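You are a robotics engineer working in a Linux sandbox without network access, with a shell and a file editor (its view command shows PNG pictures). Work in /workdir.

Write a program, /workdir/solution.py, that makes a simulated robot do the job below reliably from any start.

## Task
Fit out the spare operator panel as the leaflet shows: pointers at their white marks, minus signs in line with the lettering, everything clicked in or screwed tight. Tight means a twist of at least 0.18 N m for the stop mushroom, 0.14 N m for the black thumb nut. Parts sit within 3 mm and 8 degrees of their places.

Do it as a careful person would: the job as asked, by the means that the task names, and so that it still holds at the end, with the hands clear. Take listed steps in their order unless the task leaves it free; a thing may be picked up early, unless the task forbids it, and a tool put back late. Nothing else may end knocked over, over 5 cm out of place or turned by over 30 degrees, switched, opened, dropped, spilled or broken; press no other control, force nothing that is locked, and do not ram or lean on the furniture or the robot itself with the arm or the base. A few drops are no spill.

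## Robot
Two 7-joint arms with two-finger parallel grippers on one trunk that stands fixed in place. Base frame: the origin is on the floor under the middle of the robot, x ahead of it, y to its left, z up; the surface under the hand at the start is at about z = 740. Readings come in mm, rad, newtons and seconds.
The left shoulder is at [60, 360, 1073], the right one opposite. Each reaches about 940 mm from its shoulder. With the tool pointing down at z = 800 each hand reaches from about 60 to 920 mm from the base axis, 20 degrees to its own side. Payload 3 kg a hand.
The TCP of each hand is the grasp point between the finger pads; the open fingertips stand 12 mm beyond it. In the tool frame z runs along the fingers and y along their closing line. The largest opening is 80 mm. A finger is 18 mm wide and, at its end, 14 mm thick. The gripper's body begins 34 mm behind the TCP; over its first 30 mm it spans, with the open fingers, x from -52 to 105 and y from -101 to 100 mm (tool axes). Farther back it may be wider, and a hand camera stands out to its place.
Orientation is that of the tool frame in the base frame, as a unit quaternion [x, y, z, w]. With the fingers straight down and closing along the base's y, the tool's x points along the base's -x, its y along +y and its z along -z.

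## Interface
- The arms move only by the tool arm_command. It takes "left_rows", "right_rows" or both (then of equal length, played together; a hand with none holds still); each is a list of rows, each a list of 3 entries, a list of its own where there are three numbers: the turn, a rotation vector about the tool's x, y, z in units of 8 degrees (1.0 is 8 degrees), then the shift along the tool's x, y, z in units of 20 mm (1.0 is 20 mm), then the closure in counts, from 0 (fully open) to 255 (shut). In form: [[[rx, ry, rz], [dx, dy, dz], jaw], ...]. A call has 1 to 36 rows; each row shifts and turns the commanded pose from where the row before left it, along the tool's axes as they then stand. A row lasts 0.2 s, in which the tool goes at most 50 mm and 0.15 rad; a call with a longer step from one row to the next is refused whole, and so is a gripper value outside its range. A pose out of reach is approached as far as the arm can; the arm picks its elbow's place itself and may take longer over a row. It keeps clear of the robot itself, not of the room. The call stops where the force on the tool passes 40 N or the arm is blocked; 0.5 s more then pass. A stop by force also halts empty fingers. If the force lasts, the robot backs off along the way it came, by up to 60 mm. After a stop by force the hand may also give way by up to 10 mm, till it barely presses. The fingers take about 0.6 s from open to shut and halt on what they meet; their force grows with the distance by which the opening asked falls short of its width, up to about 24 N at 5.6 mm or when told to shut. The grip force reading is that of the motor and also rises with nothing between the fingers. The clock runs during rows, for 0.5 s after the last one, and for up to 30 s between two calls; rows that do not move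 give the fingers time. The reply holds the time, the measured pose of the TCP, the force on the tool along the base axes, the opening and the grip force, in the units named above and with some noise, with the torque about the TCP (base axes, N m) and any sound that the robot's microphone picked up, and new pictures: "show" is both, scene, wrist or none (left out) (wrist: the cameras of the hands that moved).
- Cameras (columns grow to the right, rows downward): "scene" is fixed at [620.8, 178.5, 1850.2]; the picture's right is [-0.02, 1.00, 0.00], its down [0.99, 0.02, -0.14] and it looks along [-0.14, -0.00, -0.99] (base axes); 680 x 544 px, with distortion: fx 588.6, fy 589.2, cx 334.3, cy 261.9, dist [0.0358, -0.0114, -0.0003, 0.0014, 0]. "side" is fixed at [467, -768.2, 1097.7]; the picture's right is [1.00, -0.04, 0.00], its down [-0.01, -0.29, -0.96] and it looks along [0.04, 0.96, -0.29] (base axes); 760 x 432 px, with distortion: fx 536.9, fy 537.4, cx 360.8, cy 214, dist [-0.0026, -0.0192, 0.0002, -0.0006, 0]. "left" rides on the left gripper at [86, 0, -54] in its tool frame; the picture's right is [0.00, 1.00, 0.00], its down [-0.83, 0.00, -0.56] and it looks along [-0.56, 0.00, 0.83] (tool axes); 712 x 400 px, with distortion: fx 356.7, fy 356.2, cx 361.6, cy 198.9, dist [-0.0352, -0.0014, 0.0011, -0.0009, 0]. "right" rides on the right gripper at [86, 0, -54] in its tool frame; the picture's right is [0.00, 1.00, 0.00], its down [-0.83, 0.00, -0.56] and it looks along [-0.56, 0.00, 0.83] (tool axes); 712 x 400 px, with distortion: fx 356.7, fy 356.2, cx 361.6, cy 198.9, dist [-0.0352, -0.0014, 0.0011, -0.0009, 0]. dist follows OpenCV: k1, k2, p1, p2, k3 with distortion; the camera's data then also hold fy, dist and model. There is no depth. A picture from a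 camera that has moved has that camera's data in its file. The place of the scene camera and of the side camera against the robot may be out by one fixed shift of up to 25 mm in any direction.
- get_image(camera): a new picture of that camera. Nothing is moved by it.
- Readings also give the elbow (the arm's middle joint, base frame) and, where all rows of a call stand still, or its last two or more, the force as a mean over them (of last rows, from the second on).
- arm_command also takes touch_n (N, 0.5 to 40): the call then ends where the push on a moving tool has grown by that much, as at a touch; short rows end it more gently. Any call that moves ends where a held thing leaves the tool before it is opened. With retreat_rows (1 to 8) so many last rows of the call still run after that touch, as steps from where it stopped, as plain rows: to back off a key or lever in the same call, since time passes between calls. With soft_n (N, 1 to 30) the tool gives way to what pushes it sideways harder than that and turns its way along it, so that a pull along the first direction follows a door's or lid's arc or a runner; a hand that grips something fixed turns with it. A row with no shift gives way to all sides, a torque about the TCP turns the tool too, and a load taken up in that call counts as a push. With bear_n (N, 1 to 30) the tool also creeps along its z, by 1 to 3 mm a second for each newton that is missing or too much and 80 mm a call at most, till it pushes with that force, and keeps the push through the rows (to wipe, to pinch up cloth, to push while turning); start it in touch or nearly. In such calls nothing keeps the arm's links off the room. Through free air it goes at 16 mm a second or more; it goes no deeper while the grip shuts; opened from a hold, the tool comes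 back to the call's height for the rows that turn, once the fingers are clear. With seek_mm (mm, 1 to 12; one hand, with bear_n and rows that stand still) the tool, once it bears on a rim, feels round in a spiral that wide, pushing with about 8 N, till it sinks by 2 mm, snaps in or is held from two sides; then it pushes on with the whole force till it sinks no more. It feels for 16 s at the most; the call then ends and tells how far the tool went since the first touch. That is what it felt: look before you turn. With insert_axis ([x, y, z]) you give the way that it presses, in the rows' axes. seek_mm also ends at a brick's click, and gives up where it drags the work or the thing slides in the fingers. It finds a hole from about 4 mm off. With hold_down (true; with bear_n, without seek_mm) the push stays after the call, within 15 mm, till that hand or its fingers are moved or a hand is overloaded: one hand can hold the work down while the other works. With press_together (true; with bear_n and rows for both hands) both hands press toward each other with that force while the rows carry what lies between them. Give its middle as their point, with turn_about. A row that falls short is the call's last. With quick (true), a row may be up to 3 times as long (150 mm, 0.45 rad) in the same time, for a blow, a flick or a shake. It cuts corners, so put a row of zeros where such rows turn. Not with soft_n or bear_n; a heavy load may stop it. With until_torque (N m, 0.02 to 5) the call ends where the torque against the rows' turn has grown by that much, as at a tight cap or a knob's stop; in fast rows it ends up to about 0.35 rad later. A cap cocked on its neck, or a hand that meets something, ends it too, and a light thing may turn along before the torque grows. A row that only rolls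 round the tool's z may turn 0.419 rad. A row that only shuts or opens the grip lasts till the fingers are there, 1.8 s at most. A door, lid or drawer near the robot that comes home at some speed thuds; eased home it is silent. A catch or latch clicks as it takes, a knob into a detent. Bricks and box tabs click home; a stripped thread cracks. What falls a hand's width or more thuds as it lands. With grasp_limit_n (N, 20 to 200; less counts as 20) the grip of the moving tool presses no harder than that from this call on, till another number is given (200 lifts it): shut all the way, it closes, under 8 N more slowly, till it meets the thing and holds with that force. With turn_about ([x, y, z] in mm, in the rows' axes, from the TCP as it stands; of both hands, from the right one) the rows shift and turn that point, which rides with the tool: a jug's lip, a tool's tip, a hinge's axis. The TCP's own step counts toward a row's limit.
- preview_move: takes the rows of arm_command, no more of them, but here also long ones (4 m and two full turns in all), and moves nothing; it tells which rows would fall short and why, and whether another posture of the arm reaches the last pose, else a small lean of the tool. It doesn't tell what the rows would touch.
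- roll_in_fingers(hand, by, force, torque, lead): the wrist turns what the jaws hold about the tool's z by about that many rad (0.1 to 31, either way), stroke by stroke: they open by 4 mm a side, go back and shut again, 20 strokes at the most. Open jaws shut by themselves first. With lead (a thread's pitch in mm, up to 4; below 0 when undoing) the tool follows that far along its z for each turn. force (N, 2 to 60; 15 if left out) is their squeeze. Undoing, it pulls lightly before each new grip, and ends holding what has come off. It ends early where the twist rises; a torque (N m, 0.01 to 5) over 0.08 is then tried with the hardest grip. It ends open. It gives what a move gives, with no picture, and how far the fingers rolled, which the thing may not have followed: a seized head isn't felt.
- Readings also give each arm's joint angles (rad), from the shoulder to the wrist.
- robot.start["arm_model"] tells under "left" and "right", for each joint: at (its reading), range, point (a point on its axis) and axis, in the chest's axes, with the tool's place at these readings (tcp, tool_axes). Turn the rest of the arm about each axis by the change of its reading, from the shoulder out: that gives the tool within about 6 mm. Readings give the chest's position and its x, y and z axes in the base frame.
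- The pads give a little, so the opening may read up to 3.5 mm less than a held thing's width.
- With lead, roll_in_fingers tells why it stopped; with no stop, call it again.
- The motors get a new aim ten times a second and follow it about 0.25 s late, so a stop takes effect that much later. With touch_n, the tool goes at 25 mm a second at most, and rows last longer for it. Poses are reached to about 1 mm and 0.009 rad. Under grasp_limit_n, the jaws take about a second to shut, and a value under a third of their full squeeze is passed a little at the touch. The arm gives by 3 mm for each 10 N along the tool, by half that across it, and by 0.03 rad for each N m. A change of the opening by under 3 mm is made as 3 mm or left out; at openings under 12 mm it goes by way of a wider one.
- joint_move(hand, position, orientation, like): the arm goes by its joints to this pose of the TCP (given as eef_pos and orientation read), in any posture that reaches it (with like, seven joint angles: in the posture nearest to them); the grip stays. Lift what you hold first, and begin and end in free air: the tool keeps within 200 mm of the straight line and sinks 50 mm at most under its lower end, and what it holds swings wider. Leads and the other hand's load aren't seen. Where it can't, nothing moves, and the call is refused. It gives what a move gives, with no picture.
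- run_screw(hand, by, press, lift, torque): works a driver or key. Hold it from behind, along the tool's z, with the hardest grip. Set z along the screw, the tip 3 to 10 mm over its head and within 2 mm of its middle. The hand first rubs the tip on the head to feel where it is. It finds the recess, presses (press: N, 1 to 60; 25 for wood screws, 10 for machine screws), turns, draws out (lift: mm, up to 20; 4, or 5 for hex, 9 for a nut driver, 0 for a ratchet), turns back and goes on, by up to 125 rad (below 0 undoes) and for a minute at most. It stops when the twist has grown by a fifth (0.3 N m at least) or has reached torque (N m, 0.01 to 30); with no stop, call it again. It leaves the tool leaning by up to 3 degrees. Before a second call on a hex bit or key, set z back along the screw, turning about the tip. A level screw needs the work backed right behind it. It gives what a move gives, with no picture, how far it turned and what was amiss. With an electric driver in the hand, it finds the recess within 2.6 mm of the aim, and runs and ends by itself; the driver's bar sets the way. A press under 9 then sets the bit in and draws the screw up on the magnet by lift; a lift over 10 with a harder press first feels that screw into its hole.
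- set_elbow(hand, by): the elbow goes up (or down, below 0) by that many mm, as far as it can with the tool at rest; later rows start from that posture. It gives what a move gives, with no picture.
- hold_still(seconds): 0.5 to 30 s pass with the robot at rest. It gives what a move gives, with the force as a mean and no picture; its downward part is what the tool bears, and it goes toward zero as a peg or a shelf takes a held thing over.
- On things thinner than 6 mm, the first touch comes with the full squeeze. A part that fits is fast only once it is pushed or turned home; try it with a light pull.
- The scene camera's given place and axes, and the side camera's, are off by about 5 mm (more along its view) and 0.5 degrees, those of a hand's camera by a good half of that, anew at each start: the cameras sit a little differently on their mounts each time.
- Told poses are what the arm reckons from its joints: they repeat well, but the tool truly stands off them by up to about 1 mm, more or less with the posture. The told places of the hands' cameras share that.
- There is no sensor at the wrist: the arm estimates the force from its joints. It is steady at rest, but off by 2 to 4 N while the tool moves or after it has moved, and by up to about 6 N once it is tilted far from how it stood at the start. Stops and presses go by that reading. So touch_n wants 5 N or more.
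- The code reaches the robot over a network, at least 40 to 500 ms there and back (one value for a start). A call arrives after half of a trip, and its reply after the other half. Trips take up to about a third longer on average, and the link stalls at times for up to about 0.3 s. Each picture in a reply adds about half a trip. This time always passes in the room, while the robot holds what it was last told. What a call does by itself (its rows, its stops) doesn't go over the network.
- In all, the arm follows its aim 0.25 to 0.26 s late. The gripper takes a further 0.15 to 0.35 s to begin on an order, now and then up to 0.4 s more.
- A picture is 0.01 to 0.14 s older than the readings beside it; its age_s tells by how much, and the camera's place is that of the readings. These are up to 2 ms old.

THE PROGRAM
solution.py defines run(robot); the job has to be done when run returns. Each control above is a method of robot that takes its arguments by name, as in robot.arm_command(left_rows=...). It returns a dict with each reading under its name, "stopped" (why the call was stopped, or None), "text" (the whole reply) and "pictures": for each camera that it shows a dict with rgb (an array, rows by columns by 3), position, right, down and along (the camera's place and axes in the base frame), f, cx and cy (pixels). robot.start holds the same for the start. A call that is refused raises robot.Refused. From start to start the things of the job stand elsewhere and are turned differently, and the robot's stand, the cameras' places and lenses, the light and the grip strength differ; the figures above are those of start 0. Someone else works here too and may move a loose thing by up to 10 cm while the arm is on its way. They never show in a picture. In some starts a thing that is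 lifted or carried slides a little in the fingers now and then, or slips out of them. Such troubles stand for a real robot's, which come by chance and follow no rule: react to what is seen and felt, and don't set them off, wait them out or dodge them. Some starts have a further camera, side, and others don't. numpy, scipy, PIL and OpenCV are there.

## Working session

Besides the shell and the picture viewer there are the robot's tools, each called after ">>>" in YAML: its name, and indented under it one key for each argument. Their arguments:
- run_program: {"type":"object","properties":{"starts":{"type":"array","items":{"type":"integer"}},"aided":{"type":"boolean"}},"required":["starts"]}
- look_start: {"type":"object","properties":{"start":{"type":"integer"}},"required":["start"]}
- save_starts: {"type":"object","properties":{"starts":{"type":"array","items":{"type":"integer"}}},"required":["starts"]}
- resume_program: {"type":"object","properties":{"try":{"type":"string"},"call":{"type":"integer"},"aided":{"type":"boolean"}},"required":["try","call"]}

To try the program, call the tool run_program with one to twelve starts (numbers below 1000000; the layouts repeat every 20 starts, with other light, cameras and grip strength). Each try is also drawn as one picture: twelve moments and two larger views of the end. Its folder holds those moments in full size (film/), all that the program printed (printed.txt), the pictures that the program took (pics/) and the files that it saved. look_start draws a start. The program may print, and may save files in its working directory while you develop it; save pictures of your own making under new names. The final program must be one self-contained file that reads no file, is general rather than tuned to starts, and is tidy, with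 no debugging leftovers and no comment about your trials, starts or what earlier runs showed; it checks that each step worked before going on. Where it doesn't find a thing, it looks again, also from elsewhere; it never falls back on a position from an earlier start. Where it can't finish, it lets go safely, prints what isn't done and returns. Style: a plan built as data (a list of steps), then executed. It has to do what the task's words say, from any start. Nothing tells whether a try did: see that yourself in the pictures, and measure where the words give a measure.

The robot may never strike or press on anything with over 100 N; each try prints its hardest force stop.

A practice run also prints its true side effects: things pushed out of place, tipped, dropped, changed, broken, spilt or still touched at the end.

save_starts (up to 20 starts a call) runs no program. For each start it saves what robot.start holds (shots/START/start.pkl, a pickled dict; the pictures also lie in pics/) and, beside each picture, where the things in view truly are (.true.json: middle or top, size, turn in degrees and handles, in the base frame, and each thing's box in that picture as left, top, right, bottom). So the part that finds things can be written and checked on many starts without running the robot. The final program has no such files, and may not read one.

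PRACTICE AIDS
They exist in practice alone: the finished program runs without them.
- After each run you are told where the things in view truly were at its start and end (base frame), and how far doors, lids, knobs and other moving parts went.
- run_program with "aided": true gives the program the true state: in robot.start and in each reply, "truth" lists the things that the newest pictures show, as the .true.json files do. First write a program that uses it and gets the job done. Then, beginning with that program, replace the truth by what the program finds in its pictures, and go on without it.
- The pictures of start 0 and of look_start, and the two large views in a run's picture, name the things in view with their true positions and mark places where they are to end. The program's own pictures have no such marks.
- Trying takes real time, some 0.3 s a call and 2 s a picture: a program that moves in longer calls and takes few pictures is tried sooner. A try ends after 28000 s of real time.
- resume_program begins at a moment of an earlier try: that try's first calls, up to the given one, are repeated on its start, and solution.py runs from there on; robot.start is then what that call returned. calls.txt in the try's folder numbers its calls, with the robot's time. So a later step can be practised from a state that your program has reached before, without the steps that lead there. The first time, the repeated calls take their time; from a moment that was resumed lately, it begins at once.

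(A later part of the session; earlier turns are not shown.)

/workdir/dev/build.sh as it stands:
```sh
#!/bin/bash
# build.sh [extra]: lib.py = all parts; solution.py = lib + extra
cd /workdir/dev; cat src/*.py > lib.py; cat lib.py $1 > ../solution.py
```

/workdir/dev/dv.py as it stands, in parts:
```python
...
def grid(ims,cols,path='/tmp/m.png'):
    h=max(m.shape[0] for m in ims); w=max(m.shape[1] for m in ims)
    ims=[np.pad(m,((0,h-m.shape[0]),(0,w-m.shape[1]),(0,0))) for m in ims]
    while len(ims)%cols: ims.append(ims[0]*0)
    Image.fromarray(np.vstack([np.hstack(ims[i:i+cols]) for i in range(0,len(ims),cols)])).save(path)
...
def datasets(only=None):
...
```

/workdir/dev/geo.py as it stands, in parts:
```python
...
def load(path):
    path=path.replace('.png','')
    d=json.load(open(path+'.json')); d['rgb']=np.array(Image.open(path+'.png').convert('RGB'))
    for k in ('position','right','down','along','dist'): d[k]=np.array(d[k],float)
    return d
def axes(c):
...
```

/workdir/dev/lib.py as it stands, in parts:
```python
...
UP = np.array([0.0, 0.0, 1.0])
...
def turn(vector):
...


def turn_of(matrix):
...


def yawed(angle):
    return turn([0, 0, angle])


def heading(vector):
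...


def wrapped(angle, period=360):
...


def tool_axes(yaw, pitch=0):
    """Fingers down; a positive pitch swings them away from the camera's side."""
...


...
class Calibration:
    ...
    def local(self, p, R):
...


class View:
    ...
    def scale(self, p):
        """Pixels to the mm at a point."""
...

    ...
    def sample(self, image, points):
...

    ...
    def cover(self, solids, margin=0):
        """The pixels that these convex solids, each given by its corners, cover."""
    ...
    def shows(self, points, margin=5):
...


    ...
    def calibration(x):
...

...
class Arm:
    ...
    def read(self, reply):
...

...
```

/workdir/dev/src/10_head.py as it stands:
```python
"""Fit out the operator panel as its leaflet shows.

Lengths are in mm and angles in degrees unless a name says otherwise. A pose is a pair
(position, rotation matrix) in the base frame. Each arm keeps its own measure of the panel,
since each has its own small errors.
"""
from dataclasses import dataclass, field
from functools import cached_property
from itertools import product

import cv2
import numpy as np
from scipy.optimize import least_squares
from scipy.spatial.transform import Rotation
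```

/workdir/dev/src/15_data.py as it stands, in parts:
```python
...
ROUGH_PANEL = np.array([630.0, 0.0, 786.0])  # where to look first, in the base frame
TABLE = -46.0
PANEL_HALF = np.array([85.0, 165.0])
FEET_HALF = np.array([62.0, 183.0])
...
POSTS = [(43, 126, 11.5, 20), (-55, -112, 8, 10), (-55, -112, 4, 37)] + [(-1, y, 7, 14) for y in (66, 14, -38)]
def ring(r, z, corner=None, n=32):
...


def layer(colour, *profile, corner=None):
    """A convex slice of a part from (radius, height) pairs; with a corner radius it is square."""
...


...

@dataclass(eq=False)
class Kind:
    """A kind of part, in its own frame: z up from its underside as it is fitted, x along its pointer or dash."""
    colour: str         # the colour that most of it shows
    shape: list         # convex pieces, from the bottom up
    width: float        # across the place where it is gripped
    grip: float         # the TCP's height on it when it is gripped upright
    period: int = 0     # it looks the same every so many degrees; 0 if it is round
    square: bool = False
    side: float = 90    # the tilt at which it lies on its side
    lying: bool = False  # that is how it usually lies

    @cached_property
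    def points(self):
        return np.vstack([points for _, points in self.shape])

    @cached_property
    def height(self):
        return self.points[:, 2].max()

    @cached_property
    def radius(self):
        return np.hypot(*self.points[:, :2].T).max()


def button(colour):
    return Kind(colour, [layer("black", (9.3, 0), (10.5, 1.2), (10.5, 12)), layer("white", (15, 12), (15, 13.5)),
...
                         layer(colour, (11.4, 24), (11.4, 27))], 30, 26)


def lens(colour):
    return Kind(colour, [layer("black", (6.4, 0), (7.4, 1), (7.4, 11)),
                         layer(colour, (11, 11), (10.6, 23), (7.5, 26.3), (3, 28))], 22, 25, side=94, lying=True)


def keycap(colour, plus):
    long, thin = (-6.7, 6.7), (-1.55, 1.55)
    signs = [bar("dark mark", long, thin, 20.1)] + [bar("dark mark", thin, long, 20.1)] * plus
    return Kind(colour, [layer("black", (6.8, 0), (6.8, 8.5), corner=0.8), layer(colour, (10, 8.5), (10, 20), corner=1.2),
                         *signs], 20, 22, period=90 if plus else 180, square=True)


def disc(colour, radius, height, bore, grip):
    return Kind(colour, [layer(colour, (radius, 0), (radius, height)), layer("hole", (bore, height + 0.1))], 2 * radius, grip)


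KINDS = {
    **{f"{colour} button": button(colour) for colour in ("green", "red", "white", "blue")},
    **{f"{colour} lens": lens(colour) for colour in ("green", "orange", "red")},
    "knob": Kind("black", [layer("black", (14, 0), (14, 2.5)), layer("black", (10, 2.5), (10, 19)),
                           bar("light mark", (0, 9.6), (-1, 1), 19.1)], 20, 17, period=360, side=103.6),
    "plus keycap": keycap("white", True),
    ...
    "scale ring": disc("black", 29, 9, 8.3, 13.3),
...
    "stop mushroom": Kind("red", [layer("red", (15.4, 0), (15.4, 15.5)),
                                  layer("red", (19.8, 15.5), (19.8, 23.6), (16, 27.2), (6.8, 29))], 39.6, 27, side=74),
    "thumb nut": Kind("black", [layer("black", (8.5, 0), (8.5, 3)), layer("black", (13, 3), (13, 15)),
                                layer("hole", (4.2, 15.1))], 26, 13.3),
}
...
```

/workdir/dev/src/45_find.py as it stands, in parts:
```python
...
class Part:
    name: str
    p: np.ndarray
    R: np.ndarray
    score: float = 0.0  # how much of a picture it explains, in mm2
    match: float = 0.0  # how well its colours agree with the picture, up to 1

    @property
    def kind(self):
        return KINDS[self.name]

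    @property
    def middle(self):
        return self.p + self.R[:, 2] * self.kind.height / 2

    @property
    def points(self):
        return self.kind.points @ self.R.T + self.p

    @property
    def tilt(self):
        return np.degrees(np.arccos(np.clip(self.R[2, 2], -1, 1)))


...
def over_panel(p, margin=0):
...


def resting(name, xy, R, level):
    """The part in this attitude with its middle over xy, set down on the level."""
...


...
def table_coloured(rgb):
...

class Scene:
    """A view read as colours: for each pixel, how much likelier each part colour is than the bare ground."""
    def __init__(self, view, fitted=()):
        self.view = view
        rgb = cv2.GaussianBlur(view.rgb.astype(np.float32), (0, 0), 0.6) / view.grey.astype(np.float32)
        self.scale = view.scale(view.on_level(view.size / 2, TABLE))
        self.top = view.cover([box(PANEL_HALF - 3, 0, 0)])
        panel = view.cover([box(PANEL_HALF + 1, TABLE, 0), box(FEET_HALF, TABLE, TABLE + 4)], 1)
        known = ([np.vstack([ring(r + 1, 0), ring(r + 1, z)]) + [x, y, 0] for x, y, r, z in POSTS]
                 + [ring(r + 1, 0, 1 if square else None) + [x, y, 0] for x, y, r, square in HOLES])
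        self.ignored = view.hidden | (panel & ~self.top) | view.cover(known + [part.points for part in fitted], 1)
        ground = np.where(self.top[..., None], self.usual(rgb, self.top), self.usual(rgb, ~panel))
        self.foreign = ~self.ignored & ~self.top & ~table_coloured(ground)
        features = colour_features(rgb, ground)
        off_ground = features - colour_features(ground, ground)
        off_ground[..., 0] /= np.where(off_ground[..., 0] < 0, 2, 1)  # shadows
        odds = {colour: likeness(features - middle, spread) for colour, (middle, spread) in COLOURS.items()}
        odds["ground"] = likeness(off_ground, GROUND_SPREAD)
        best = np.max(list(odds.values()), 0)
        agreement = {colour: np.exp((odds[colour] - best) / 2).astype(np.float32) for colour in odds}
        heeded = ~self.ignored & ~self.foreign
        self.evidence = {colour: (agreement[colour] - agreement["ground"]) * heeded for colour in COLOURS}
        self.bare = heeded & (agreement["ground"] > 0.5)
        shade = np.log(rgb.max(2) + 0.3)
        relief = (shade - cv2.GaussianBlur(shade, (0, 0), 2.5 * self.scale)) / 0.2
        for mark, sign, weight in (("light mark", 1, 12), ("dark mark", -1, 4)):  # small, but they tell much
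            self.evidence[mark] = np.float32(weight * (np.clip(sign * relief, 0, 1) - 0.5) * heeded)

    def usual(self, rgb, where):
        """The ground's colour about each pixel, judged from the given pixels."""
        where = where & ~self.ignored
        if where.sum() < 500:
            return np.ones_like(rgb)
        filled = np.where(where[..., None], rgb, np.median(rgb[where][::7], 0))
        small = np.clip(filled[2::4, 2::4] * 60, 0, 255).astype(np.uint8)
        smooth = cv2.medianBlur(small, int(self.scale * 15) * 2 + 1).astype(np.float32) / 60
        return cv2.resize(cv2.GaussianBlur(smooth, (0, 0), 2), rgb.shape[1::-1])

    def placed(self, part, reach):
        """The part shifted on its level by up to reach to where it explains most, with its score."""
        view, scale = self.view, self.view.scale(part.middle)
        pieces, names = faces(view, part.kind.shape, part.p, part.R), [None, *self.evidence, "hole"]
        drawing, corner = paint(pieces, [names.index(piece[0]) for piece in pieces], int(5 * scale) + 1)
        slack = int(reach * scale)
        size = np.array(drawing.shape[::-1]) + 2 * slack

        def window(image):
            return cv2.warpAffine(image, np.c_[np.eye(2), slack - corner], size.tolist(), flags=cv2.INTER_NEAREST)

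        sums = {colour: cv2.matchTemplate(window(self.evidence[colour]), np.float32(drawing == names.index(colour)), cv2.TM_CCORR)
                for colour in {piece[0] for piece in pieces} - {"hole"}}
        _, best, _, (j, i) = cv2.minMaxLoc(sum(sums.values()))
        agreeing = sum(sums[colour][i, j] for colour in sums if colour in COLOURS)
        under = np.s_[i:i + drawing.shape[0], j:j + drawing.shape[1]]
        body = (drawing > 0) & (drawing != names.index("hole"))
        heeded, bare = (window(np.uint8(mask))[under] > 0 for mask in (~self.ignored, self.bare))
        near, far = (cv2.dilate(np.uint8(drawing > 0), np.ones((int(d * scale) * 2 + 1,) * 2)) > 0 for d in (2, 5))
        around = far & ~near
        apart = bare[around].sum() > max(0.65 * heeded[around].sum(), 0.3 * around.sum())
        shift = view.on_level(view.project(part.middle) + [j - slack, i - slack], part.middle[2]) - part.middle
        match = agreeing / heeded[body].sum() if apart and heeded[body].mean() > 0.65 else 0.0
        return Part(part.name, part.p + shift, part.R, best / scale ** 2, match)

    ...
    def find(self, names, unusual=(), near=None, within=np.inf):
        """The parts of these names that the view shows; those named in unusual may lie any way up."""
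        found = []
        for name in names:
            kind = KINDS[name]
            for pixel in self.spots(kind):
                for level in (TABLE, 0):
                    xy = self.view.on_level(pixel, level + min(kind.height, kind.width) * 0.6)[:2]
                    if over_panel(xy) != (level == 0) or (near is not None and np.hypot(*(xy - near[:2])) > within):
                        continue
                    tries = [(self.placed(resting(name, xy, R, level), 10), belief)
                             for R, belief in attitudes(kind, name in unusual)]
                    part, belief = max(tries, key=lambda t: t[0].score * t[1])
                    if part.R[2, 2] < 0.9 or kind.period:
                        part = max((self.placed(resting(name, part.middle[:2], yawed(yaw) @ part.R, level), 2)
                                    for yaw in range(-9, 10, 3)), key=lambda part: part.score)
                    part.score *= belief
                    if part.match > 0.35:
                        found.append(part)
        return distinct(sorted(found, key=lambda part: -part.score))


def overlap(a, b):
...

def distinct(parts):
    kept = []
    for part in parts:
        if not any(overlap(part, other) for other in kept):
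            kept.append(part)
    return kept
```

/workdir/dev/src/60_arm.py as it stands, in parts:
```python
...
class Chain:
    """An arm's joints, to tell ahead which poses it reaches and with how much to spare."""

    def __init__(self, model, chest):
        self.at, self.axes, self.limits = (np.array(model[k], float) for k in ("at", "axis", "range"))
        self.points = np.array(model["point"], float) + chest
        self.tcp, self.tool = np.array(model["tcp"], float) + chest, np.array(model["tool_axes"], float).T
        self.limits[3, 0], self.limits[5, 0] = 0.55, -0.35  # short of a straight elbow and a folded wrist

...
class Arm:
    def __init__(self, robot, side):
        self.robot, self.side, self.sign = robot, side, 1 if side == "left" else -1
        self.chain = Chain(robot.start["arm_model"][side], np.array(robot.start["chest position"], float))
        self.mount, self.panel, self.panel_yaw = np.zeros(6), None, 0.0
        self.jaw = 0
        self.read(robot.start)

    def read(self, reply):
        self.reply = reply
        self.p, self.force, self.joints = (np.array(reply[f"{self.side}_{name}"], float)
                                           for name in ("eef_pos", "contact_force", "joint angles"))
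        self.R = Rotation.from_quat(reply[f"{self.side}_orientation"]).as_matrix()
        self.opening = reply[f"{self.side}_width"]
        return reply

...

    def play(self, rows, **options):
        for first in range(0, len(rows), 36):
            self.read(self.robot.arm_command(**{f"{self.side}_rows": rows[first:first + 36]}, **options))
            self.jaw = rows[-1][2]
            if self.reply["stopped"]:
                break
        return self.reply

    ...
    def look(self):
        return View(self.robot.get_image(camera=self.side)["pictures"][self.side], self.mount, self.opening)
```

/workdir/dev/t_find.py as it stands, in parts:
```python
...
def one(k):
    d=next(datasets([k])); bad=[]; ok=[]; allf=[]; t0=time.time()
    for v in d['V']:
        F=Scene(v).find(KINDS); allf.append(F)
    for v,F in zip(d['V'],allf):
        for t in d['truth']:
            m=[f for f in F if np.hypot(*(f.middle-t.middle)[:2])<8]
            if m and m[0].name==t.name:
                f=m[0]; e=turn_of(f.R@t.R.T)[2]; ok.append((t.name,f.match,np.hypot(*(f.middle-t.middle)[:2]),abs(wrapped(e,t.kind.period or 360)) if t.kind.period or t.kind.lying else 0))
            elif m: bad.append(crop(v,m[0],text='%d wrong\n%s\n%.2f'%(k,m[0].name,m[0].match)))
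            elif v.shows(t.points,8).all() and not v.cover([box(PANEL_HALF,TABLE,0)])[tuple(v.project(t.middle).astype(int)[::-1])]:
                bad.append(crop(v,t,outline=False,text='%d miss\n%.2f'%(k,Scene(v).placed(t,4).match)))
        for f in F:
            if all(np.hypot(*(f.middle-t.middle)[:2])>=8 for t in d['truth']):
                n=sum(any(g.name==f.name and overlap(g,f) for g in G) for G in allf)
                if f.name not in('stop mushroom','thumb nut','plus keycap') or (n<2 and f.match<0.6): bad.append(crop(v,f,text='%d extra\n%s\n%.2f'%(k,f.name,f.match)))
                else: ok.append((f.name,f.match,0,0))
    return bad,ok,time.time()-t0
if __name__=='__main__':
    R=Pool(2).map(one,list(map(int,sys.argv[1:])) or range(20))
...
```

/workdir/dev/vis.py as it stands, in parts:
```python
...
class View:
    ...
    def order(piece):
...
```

View /tmp/m.png

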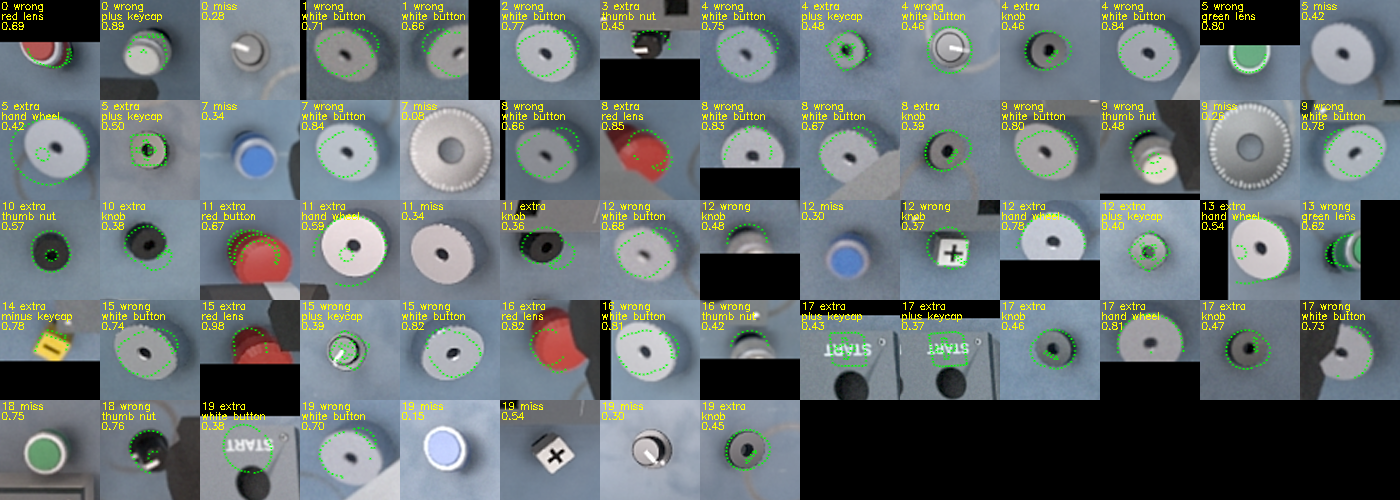

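```bash
cd /workdir/dev; python - <<'EOF'
s=open('src/15_data.py').read()
s=s.replace('''layer("white", (15, 12), (15, 13.5)),
                         layer(colour, (15, 13.5), (15, 21)), layer("white", (15, 21), (15, 24)),
                         layer(colour, (11.4, 24), (11.4, 27))]''','''layer("steel", (15, 12), (15, 13.5)),
                         layer(colour, (15, 13.5), (15, 21)), layer("steel", (15, 21), (15, 24)),
                         layer("white", (15, 24)), layer(colour, (11.4, 24.1), (11.4, 27))]''')
s=s.replace('''    "hand wheel": disc("white", 23, 16, 4.7, 15),''','''    "hand wheel": Kind("white", [layer("steel", (23, 0), (23, 15.9)), layer("white", (23, 16)),
                                 layer("hole", (4.7, 16.1))], 46, 15),''')
open('src/15_data.py','w').write(s)
s=open('src/45_find.py').read()
s=s.replace('[None, *self.evidence, "hole"]','[None, *self.evidence, "hole", "steel"]').replace('for colour in {piece[0] for piece in pieces} - {"hole"}}','for colour in {piece[0] for piece in pieces} & set(self.evidence)}')
s=s.replace('body = (drawing > 0) & (drawing != names.index("hole"))','body = (drawing > 0) & (drawing < names.index("hole"))')
s=s.replace('''        heeded = ~self.ignored & ~self.foreign
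''','''        agreement["black"] = np.maximum(agreement["black"], 0.7 * agreement["white"] * self.glare())
        heeded = ~self.ignored & ~self.foreign
''')
s=s.replace('''    def usual(self''','''    def glare(self):
        """Where the camera's lamp is mirrored by level faces, so that black looks pale."""
        spot = ring(0.25 * (self.view.eye[2] - TABLE), TABLE) + self.view.eye * [1, 1, 0]
        return self.view.cover([spot])

    def usual(self''')
s=s.replace("                for level in (TABLE, 0):\n","                for level in (TABLE, 0) if name in unusual or near is not None else (TABLE,):\n")
s=s.replace("return Part(part.name, part.p + shift, part.R, best / scale ** 2, match)","return Part(part.name, part.p + shift, part.R, best / scale ** 2 * heeded[far].mean() ** 2, match)")
s=s.replace('''def distinct(parts):
    kept = []
    for part in parts:
        if not any(overlap(part, other) for other in kept):
            kept.append(part)
    return kept
''','''def distinct(parts, wanted=None):
    """The best of the parts, none on top of another; with wanted, no more of a name than it holds."""
    kept = []
    for part in sorted(parts, key=lambda part: -part.score):
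        if not any(overlap(part, other) for other in kept):
            kept.append(part)
    return [part for i, part in enumerate(kept)
            if wanted is None or sum(other.name == part.name for other in kept[:i]) < wanted.count(part.name)]
''').replace("return distinct(sorted(found, key=lambda part: -part.score))","return distinct(found)")
open('src/45_find.py','w').write(s)
s=open('t_find.py').read()
s=s.replace("    return bad,ok,time","""    WANT=list(KINDS)+['knob','knob','plus keycap','minus keycap']; inv=[]
    for sel in ((0,1,4,5),range(8)):
        I=distinct([f for i in sel for f in allf[i]],WANT); inv=I
        miss=[t.name for t in d['truth'] if not any(f.name==t.name and np.hypot(*(f.middle-t.middle)[:2])<7 and (abs(wrapped(turn_of(f.R@t.R.T)[2],t.kind.period or 360))<25 or not(t.kind.period or t.kind.lying)) for f in I)]
        if miss or len(I)!=19: print(k,len(sel),len(I),miss)
    pickle.dump([(f.name,f.p,f.R) for f in inv],open('inv%d.pkl'%k,'wb'))
    return bad,ok,time""")
open('t_find.py','w').write(s)
EOF
./build.sh; time python t_find.py
```

```text
10 8 18 []
0 4 19 ['red lens']
12 4 18 []
14 4 19 ['red lens']
48 1279 9.526057958602905
green button   79 [0.61 0.65 0.74] [1.09 3.09] [0. 0. 0.]
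red button     63 [0.59 0.76 0.85] [0.9  4.97] [0. 0. 0.]
white button   62 [0.69 0.72 0.79] [1.07 4.01] [0. 0. 0.]
blue button    67 [0.42 0.48 0.59] [0.71 4.86] [0. 0. 0.]
green lens     65 [0.68 0.74 0.82] [1.19 7.4 ] [ 11.  18. 170.]
orange lens    68 [0.68 0.73 0.8 ] [1.21 7.2 ] [ 11.    20.65 151.  ]
red lens       72 [0.69 0.78 0.84] [0.92 4.19] [11.  20.9 34. ]
knob           221 [0.42 0.55 0.66] [1.05 4.29] [  3.  10. 164.]
plus keycap    137 [0.45 0.56 0.67] [0.   3.76] [0. 7. 9.]
minus keycap   140 [0.71 0.8  0.84] [0.99 5.95] [ 2.  7. 86.]
stop collar    61 [0.52 0.61 0.95] [1.59 7.74] [0. 0. 0.]
scale ring     59 [0.36 0.46 0.74] [0.97 6.36] [0. 0. 0.]
hand wheel     70 [0.65 0.8  0.84] [0.86 6.12] [0. 0. 0.]
stop mushroom  60 [0.52 0.98 0.99] [0. 0.] [0. 0. 0.]
thumb nut      55 [0.47 0.53 0.65] [0. 0.] [0. 0. 0.]
real	1m49.991s
user	3m18.033s
sys	0m0.284s
```

View /tmp/m.png

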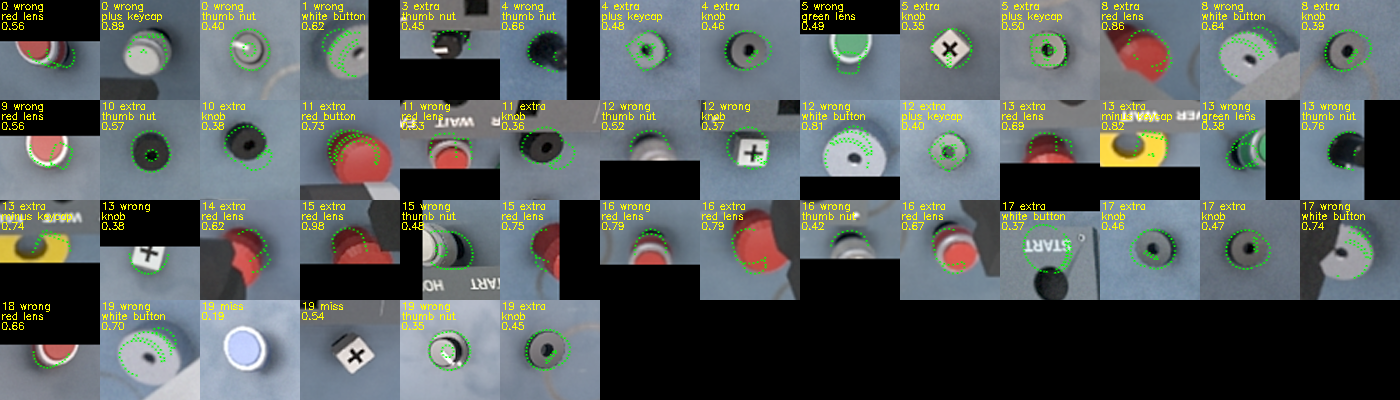

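```bash
cd /workdir/dev; python - <<'EOF'
s=open('src/45_find.py').read()
a=s.index('def distinct(')
s=s[:a]+'''def distinct(parts, wanted=None):
    """The best of the parts, none on top of another; with wanted, no more of a name than that list holds."""
    kept = []
    for part in sorted(parts, key=lambda part: -part.score * part.match):
        surplus = wanted is not None and sum(other.name == part.name for other in kept) >= wanted.count(part.name)
        if not surplus and not any(overlap(part, other) for other in kept):
            kept.append(part)
    return kept

'''
s=s.replace("        self.scale = view.scale(","        self.rgb = rgb\n        self.scale = view.scale(")
s=s.replace('''    @property
    def tilt(self):''','''    @property
    def level(self):
        return 0.0 if over_panel(self.middle) else TABLE

    @property
    def tilt(self):''')
open('src/45_find.py','w').write(s)

s=open('src/15_data.py').read()
s=s.replace('''    period: int = 0 ''','''    waist: float        # the height on it at which it is gripped when it lies on its side
    period: int = 0 ''')
s=s.replace("], 30, 26)","], 30, 26, 18)").replace("22, 25, side=94","22, 25, 18, side=94").replace("20, 22, period","20, 22, 15, period").replace("2 * radius, grip)","2 * radius, grip, height / 2)").replace("20, 17, period","20, 17, 13, period").replace("46, 15)","46, 15, 8)").replace("39.6, 27, side","39.6, 27, 20, side").replace("26, 13.3)","26, 13.3, 9)")
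s+='''

@dataclass(eq=False)
class Step:
    name: str
    xy: tuple
    mouth: float      # the height of the part's underside where it first meets its hole or post
    seat: float       # and where it is home
    means: str        # "click", "lay" or "screw"
    effort: float = 0  # the push (N) or the twist (N m) to use
    yaw: float = 0
    lead: float = 0   # of its thread
    thread: float = 0  # the height of its underside where its thread takes

    @property
    def home(self):
        return Part(self.name, np.array([*self.xy, self.seat], float), yawed(self.yaw))


# The leaflet's steps 2 to 7, in its order.
PLAN = [
    Step("green lens", (53, 62), 0, -11, "click", 19),
    Step("orange lens", (53, 22), 0, -11, "click", 19),
    Step("red lens", (53, -18), 0, -11, "click", 19),
    Step("green button", (-60, 135), 0, -12, "click", 19),
    Step("red button", (-60, 87), 0, -12, "click", 19),
    Step("white button", (-60, 39), 0, -12, "click", 19),
    Step("blue button", (-60, -9), 0, -12, "click", 19),
    Step("knob", (-1, 66), 14, 2, "click", 24),
    Step("knob", (-1, 14), 14, 2, "click", 24),
    Step("knob", (-1, -38), 14, 2, "click", 24),
    Step("plus keycap", (67, -112), 0, -8.2, "click", 19),
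    Step("plus keycap", (37, -142), 0, -8.2, "click", 19),
    Step("minus keycap", (37, -82), 0, -8.2, "click", 19, yaw=90),
    Step("minus keycap", (7, -112), 0, -8.2, "click", 19, yaw=90),
    Step("scale ring", (-55, -112), 37, 0, "lay"),
    Step("stop collar", (43, 126), 20, 0, "lay"),
    Step("hand wheel", (-55, -112), 37, 9.6, "lay"),
    Step("stop mushroom", (43, 126), 20, 10, "screw", 0.30, lead=1.5, thread=15),
    Step("thumb nut", (-55, -112), 37, 25.6, "screw", 0.24, lead=1.25, thread=33.5),
]
'''
open('src/15_data.py','w').write(s)

s=open('src/60_arm.py').read()
s=s.replace('''        self.mount, self.panel, self.panel_yaw = np.zeros(6), None, 0.0
        self.jaw = 0
        self.read(robot.start)
''','''        self.jaw, self.reply = 0, robot.start
        self.adopt(Calibration(np.zeros(6), ROUGH_PANEL))

    def adopt(self, calibration):
        self.calibration = calibration
        self.chain = Chain(self.robot.start["arm_model"][self.side], self.robot.start["chest position"], calibration)
        self.read(self.reply)
''').replace('''        self.chain = Chain(robot.start["arm_model"][side], np.array(robot.start["chest position"], float))
''','')
s=s.replace('''        self.p, self.force, self.joints = (np.array(reply[f"{self.side}_{name}"], float)
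                                           for name in ("eef_pos", "contact_force", "joint angles"))
        self.R = Rotation.from_quat(reply[f"{self.side}_orientation"]).as_matrix()
''','''        p, quaternion, self.force, self.joints = (np.array(reply[f"{self.side}_{name}"], float) for name in
                                                  ("eef_pos", "orientation", "contact_force", "joint angles"))
        self.p, self.R = self.calibration.local(p, Rotation.from_quat(quaternion).as_matrix())
''')
s=s.replace('''    def __init__(self, model, chest):
        self.at, self.axes, self.limits = (np.array(model[k], float) for k in ("at", "axis", "range"))
        self.points = np.array(model["point"], float) + chest
        self.tcp, self.tool = np.array(model["tcp"], float) + chest, np.array(model["tool_axes"], float).T
''','''    def __init__(self, model, chest, calibration):
        self.at, self.limits = np.array(model["at"], float), np.array(model["range"], float)
        self.points, axes = calibration.local(np.add(model["point"], chest), np.transpose(model["axis"]))
        self.tcp, self.tool = calibration.local(np.add(model["tcp"], chest), np.transpose(model["tool_axes"]))
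        self.axes = axes.T
''').replace('["pictures"][self.side], self.mount, self.opening)','["pictures"][self.side], self.opening, self.calibration)')
open('src/60_arm.py','w').write(s)
EOF
cat > src/65_plan.py <<'EOF'

# ---------------------------------------------------------------- room for the hand

def spread(xs, ys, zs):
    return np.array(list(product(xs, ys, zs)), float)


FINGER = np.vstack([spread((-9, -3, 3, 9), (0, 7, 14), (12, 4)), spread((-9, 0, 9), (16,), (-6,)),
                    spread((-10, 0, 10), (22,), (-14,)), spread((-10, 0, 10), (28,), (-22,))])
HAND_BODY = np.vstack([
    spread((-18, -6, 6, 18), np.linspace(-101, 101, 19), (-34,)), spread((-31, 31), np.linspace(-101, 101, 13), (-58, -85)),
    spread((-52, -41, -30), (-18, -6, 6, 18), (-43,)), spread((-52,), (-18, -6, 6, 18), (-54, -65, -77)),
    spread((70, 84, 98), (-22, -7, 7, 22), (-45,)), spread((110,), (-22, -7, 7, 22), (-64,)),
    *[ring(58, z, n=16) for z in (-100, -150, -200)]])
COLUMNS, DEPTHS = np.arange(-640, 641, 8), np.arange(120, 420, 4)
LEAFLET_LEAN, CARTON_TOP = 0.56, TABLE + 90


class Room:
    """What the hand has to keep clear of."""

    def __init__(self):
        self.loose, self.fitted = [], []
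        self.free = np.zeros((len(DEPTHS), len(COLUMNS)), bool)
        self.brown = self.free.copy()
        self.front, self.leaning = np.full(len(COLUMNS), DEPTHS[0]), np.zeros(len(COLUMNS), bool)

    def map_back(self, scene):
        """Note how far back the table is clear, and whether the leaning leaflet or a carton ends it."""
        cells = spread(DEPTHS, COLUMNS, (TABLE,)).reshape(*self.free.shape, 3)
        rgb, shown = scene.view.sample(scene.rgb, cells), scene.view.shows(cells)
        self.free |= shown & table_coloured(rgb)
        self.brown |= shown & (rgb[..., 0] > 1.35 * rgb[..., 2])
        taken = ~self.free
        for part in self.loose:
            taken &= np.hypot(*np.moveaxis(cells - part.middle, 2, 0)[:2]) > part.kind.radius + 18

        def share_behind(mask):
            return cv2.blur(np.float32(mask), (3, 12), anchor=(1, 0), borderType=cv2.BORDER_REPLICATE)

        starts = taken & (share_behind(taken) > 0.6)
        starts[-1] = True
        first = starts.argmax(0)
        self.front = minimum_filter1d(DEPTHS[first], 3)
        self.leaning = share_behind(self.brown)[first, np.arange(len(first))] < 0.2

    def gaps(self, points, but=None):
        """The least distance of the points from each thing in the room, except the part given."""
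        solids = np.array([(x, y, r, z) for x, y, r, z in POSTS]
                          + [(*part.middle[:2], np.hypot(*(part.points - part.middle)[:, :2].T).max(), part.points[:, 2].max())
                             for part in self.loose + self.fitted if part is not but])
        aside = np.hypot(points[:, :1] - solids[:, 0], points[:, 1:2] - solids[:, 1]) - solids[:, 2]
        blocks = [np.maximum((abs(points[:, :2]) - half).max(1), points[:, 2] - top).min()
                  for half, top in ((PANEL_HALF, 0), (FEET_HALF, TABLE + 5))]
        column = np.clip(np.round((points[:, 1] - COLUMNS[0]) / 8).astype(int), 0, len(COLUMNS) - 1)
        setback = np.where(self.leaning[column], LEAFLET_LEAN * (points[:, 2] - TABLE), 200 * (points[:, 2] > CARTON_TOP))
        return np.r_[np.maximum(aside, points[:, 2:] - solids[:, 3]).min(0), blocks, points[:, 2].min() - TABLE,
                     (self.front[column] + setback - points[:, 0]).min() - 4]

    def crowding(self, p, R, opening, level, but):
        """A cost for how near the hand comes to things; infinite where it may touch one."""
        finger = FINGER + [0, opening / 2, 0]
        points = np.vstack([finger, finger * [1, -1, 1], HAND_BODY]) @ R.T + p
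        tips = np.arange(len(points)) < 2 * len(finger)
        points[tips, 2] = np.maximum(points[tips, 2], level + 7)  # the fingertips are meant to come near their level
        gaps = self.gaps(points, but)
        return np.inf if gaps.min() < 1.5 else 3 * np.exp(-gaps / 3).sum()


# ---------------------------------------------------------------- choosing grasps

PICK_PLAY, RELEASE_PLAY = 9, 6  # how much wider than a part the fingers open
TURNING_SPOTS = [(-8, 143), (-14, -146)]  # at the panel's ends, where a tipped hand has room below it


@dataclass(eq=False)
class Grasp:
    p: np.ndarray
    R: np.ndarray
    width: float


@dataclass(eq=False)
class Place:
    p: np.ndarray
    R: np.ndarray
    goal: Part   # where the part is to be
    short: float  # by how much the fingertips keep it from getting there


def lowest_tcp(R, level):
    """The height at which the fingertips just clear the level."""
    return level + 1.0 + 12 * abs(R[2, 2]) + 9 * abs(R[2, 0]) + 25 * abs(R[2, 1])


def pitch_of(R):
    return np.degrees(np.arccos(np.clip(-R[2, 2], -1, 1)))


def grasps(part):
    """The ways to take a part from above, with the jaws level."""
    kind, axis = part.kind, part.R[:, 2]
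    if abs(axis[2]) < 0.8:
        along = heading(axis)
        ways = ([(along + yaw, kind.width, part.p + axis * kind.waist) for yaw in (0, 180)]
                + [(along + yaw, kind.height, part.middle) for yaw in (90, 270)])
    else:
        yaws = heading(part.R[:, 0]) + np.arange(0, 360, 90) if kind.square else range(0, 360, 15)
        width = kind.width if axis[2] > 0 or kind.square else 2 * kind.radius
        point = part.p + axis * (kind.grip if axis[2] > 0 else kind.waist - 4)
        ways = [(yaw, width, point) for yaw in yaws]
    for (yaw, width, point), pitch in product(ways, (0, 10, -10, 20, -20, 30, -30)):
        R = tool_axes(yaw, pitch)
        yield Grasp(np.r_[point[:2], max(point[2], lowest_tcp(R, part.level))], R, width)


def seats(step):
    home = step.home
    return [Part(home.name, home.p, yawed(yaw) @ home.R) for yaw in range(0, 360, home.kind.period or 15)]


def tipped(part, grasp):
    """The part tipped about the jaws' line to its next resting attitude on the way to upright."""
    wanted = part.kind.side if part.tilt > 140 else 0
    tips = [turn(grasp.R[:, 1] * sign * (part.tilt - wanted)) @ part.R for sign in (1, -1)]
    return [resting(part.name, xy, yawed(yaw) @ R, 0) for R in tips if abs(R[2, 2] - np.cos(np.radians(wanted))) < 0.05
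            for xy in TURNING_SPOTS for yaw in range(0, 360, 15)]


class Planner:
    """Weighs grasps and places for one arm and one part by room, reach and lean of the hand."""

    def __init__(self, room, arm, part):
        self.room, self.arm, self.part, self.known = room, arm, part, {}

    def cost(self, p, R, opening, level):
        key = (*np.round(p * 2), *np.round(R.ravel() * 100), opening)
        if key not in self.known:
            cost = np.inf if pitch_of(R) > 79 else self.room.crowding(p, R, opening, level, self.part)
            self.known[key] = cost + self.arm.strain(p, R) + pitch_of(R) / 25 if cost < np.inf else cost
        return self.known[key]

    def place(self, grasp, held, goals):
        """The best of the goals for a part that lies as held does in this grasp: cost and place."""
        best = np.inf, None
        for goal in goals:
            motion = goal.R @ held.R.T
            p, R = goal.p + motion @ (grasp.p - held.p), motion @ grasp.R
            short = max(0, lowest_tcp(R, goal.level) - 0.5 - p[2])
            if short < 4.5:
                p = p + UP * short
                cost = (self.cost(p, R, grasp.width + RELEASE_PLAY, goal.level) + short / 2
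                        + np.linalg.norm(turn_of(motion)) / 400)
                if cost < best[0]:
                    best = cost, Place(p, R, goal, short)
        return best

    def transfer(self, goals_for):
        """The best grasp of the part together with a place for it: cost, grasp, place."""
        costs = [(self.cost(grasp.p, grasp.R, grasp.width + PICK_PLAY, self.part.level), grasp) for grasp in grasps(self.part)]
        best = np.inf, None, None
        for cost, grasp in sorted(costs, key=lambda pair: pair[0]):
            if cost >= best[0]:
                break
            more, place = self.place(grasp, self.part, goals_for(grasp))
            if cost + more < best[0]:
                best = cost + more, grasp, place
        return best

    def clear_spots(self):
        """A few roomy places on the table that both arms reach with ease."""
        spots = spread(range(-300, 101, 25), range(-425, 426, 25), (TABLE + 10,))
        room = np.array([np.delete(self.room.gaps(spot[None], self.part), -2).min() for spot in spots])
        reach = np.hypot(*(spots - self.arm.chain.points[0])[:, :2].T)
        merit = np.minimum(room, 110) - 0.4 * np.maximum(abs(reach - 540) - 60, 0) - 0.05 * abs(spots[:, 1])
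        return spots[np.argsort(-merit)[:3], :2]


def choose(room, arms, part, step):
    """What to do next with a part: seat it, else tip it up, else move it to where that can be done.

    Gives the cost, the arm, the grasp, and a function that lists the goals for a grasp.
    """
    def direct(part, planners):
        goals_for = (lambda grasp: seats(step)) if part.tilt < 30 else (lambda grasp: tipped(part, grasp))
        return min(((*planner.transfer(goals_for)[:2], planner.arm, goals_for) for planner in planners), key=lambda o: o[0])

    planners = [Planner(room, arm, part) for arm in arms]
    best = direct(part, planners)
    if best[0] < 9:
        return best
    for planner in planners:
        for xy in planner.clear_spots():
            for yaw in range(0, 360, 45) if part.tilt > 30 or part.kind.period else (0,):
                moved = resting(part.name, xy, yawed(yaw) @ part.R, TABLE)
                goals = [moved] if part.tilt > 30 or part.kind.period else [
                    Part(part.name, moved.p, yawed(yaw) @ moved.R) for yaw in range(0, 360, 15)]
                cost, grasp, _ = planner.transfer(lambda grasp: goals)
                if cost + 4 < best[0]:
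                    cost += 4 + direct(moved, [Planner(room, arm, moved) for arm in arms])[0]
                    if cost < best[0]:
                        best = cost, grasp, planner.arm, lambda grasp, goals=goals: goals
    return best

EOF
python - <<'EOF'
s=open('src/60_arm.py').read()
s=s.replace('''    def play(''','''    def strain(self, p, R):
        """A cost for how hard the pose and the space above it are to reach."""
        margin = min(self.margin(p, R), self.margin(p + 100 * UP, R))
        return 0.08 / margin if margin > 0.05 else np.inf

    def play(''')
open('src/60_arm.py','w').write(s)
s=open('src/10_head.py').read()
s=s.replace("from scipy.optimize","from scipy.ndimage import minimum_filter1d\nfrom scipy.optimize")
open('src/10_head.py','w').write(s)
EOF
./build.sh; cat > t_plan.py <<'EOF'
from dv import *
from multiprocessing import Pool
import os
cv2.setNumThreads(1)
class Rb: pass
def setup(k):
    d=next(datasets([k])); rb=Rb(); rb.start=pickle.load(open('../shots/%d/start.pkl'%k,'rb'))
    arms=[Arm(rb,s) for s in ('left','right')]
    for a in arms: a.adopt(d['C'][a.side])
    room=Room(); S=[Scene(v) for v in d['V']]
    if not os.path.exists('/tmp/inv%d.pkl'%k): pickle.dump([(f.name,f.p,f.R) for f in distinct([f for s in S for f in s.find(KINDS)],[s.name for s in PLAN])],open('/tmp/inv%d.pkl'%k,'wb'))
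    room.loose=[Part(*a) for a in pickle.load(open('/tmp/inv%d.pkl'%k,'rb'))]
    for s in S: room.map_back(s)
    return d,arms,room
def one(k):
    d,arms,room=setup(k); out='%d n%d:'%(k,len(room.loose)); tmax=0
    U,V=np.meshgrid(np.arange(400,60,-4.),np.arange(720,-720,-4.),indexing='ij'); P=np.stack([U,V,0*U-46],-1); acc=np.zeros(U.shape+(3,),np.uint8)
    for i in (3,7,0,4): v=d['V'][i]; m=v.shows(P); acc[m]=v.sample(v.rgb,P)[m]
    for y,f,l in zip(COLUMNS,room.front,room.leaning): cv2.circle(acc,(int((720-y)/4),int((400-f)/4)),1,(0,255,0) if l else (255,0,0),-1)
    for step in PLAN:
        for it in range(4):
            t=time.time(); part=min([p for p in room.loose if p.name==step.name],key=lambda p:np.linalg.norm(p.p-step.home.p))
            cost,g,arm,gf=choose(room,arms,part,step); tmax=max(tmax,time.time()-t)
            if cost==np.inf: out+=' [%s NONE %s]'%(step.name,part.middle.round()[:2]); room.loose.remove(part); break
            c,pl=Planner(room,arm,part).place(g,part,gf(g)); room.loose.remove(part)
            seated=np.allclose(pl.goal.p,step.home.p)
            if pl.goal.level<0: out+=' [%s MOVE %s%s c%.0f p%.0f w%.0f]'%(step.name,part.middle[:2].round().astype(int).tolist(),arm.side[0],cost,pitch_of(g.R),g.width)
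            elif not seated: out+=' tip%s%.0f/%.0f'%(arm.side[0],pitch_of(pl.R),cost)
            elif pitch_of(g.R)>1 or cost>4: out+=' (%s c%.1f p%.0f s%.1f)'%(step.name,cost,pitch_of(g.R),pl.short)
            if seated: room.fitted.append(step.home); break
            room.loose.append(pl.goal)
    return out+' t%.1f'%tmax,acc
if __name__=='__main__':
    R=Pool(2).map(one,list(map(int,sys.argv[1:])) or range(20),1)
    for r in R: print(r[0])
    grid([r[1] for r in R],4)
EOF
rm -f inv*.pkl; time python t_plan.py
```

```text
Still running in the background as job /tmp/bash_jobs.1000/4261586883e8 (pid 3027).
```

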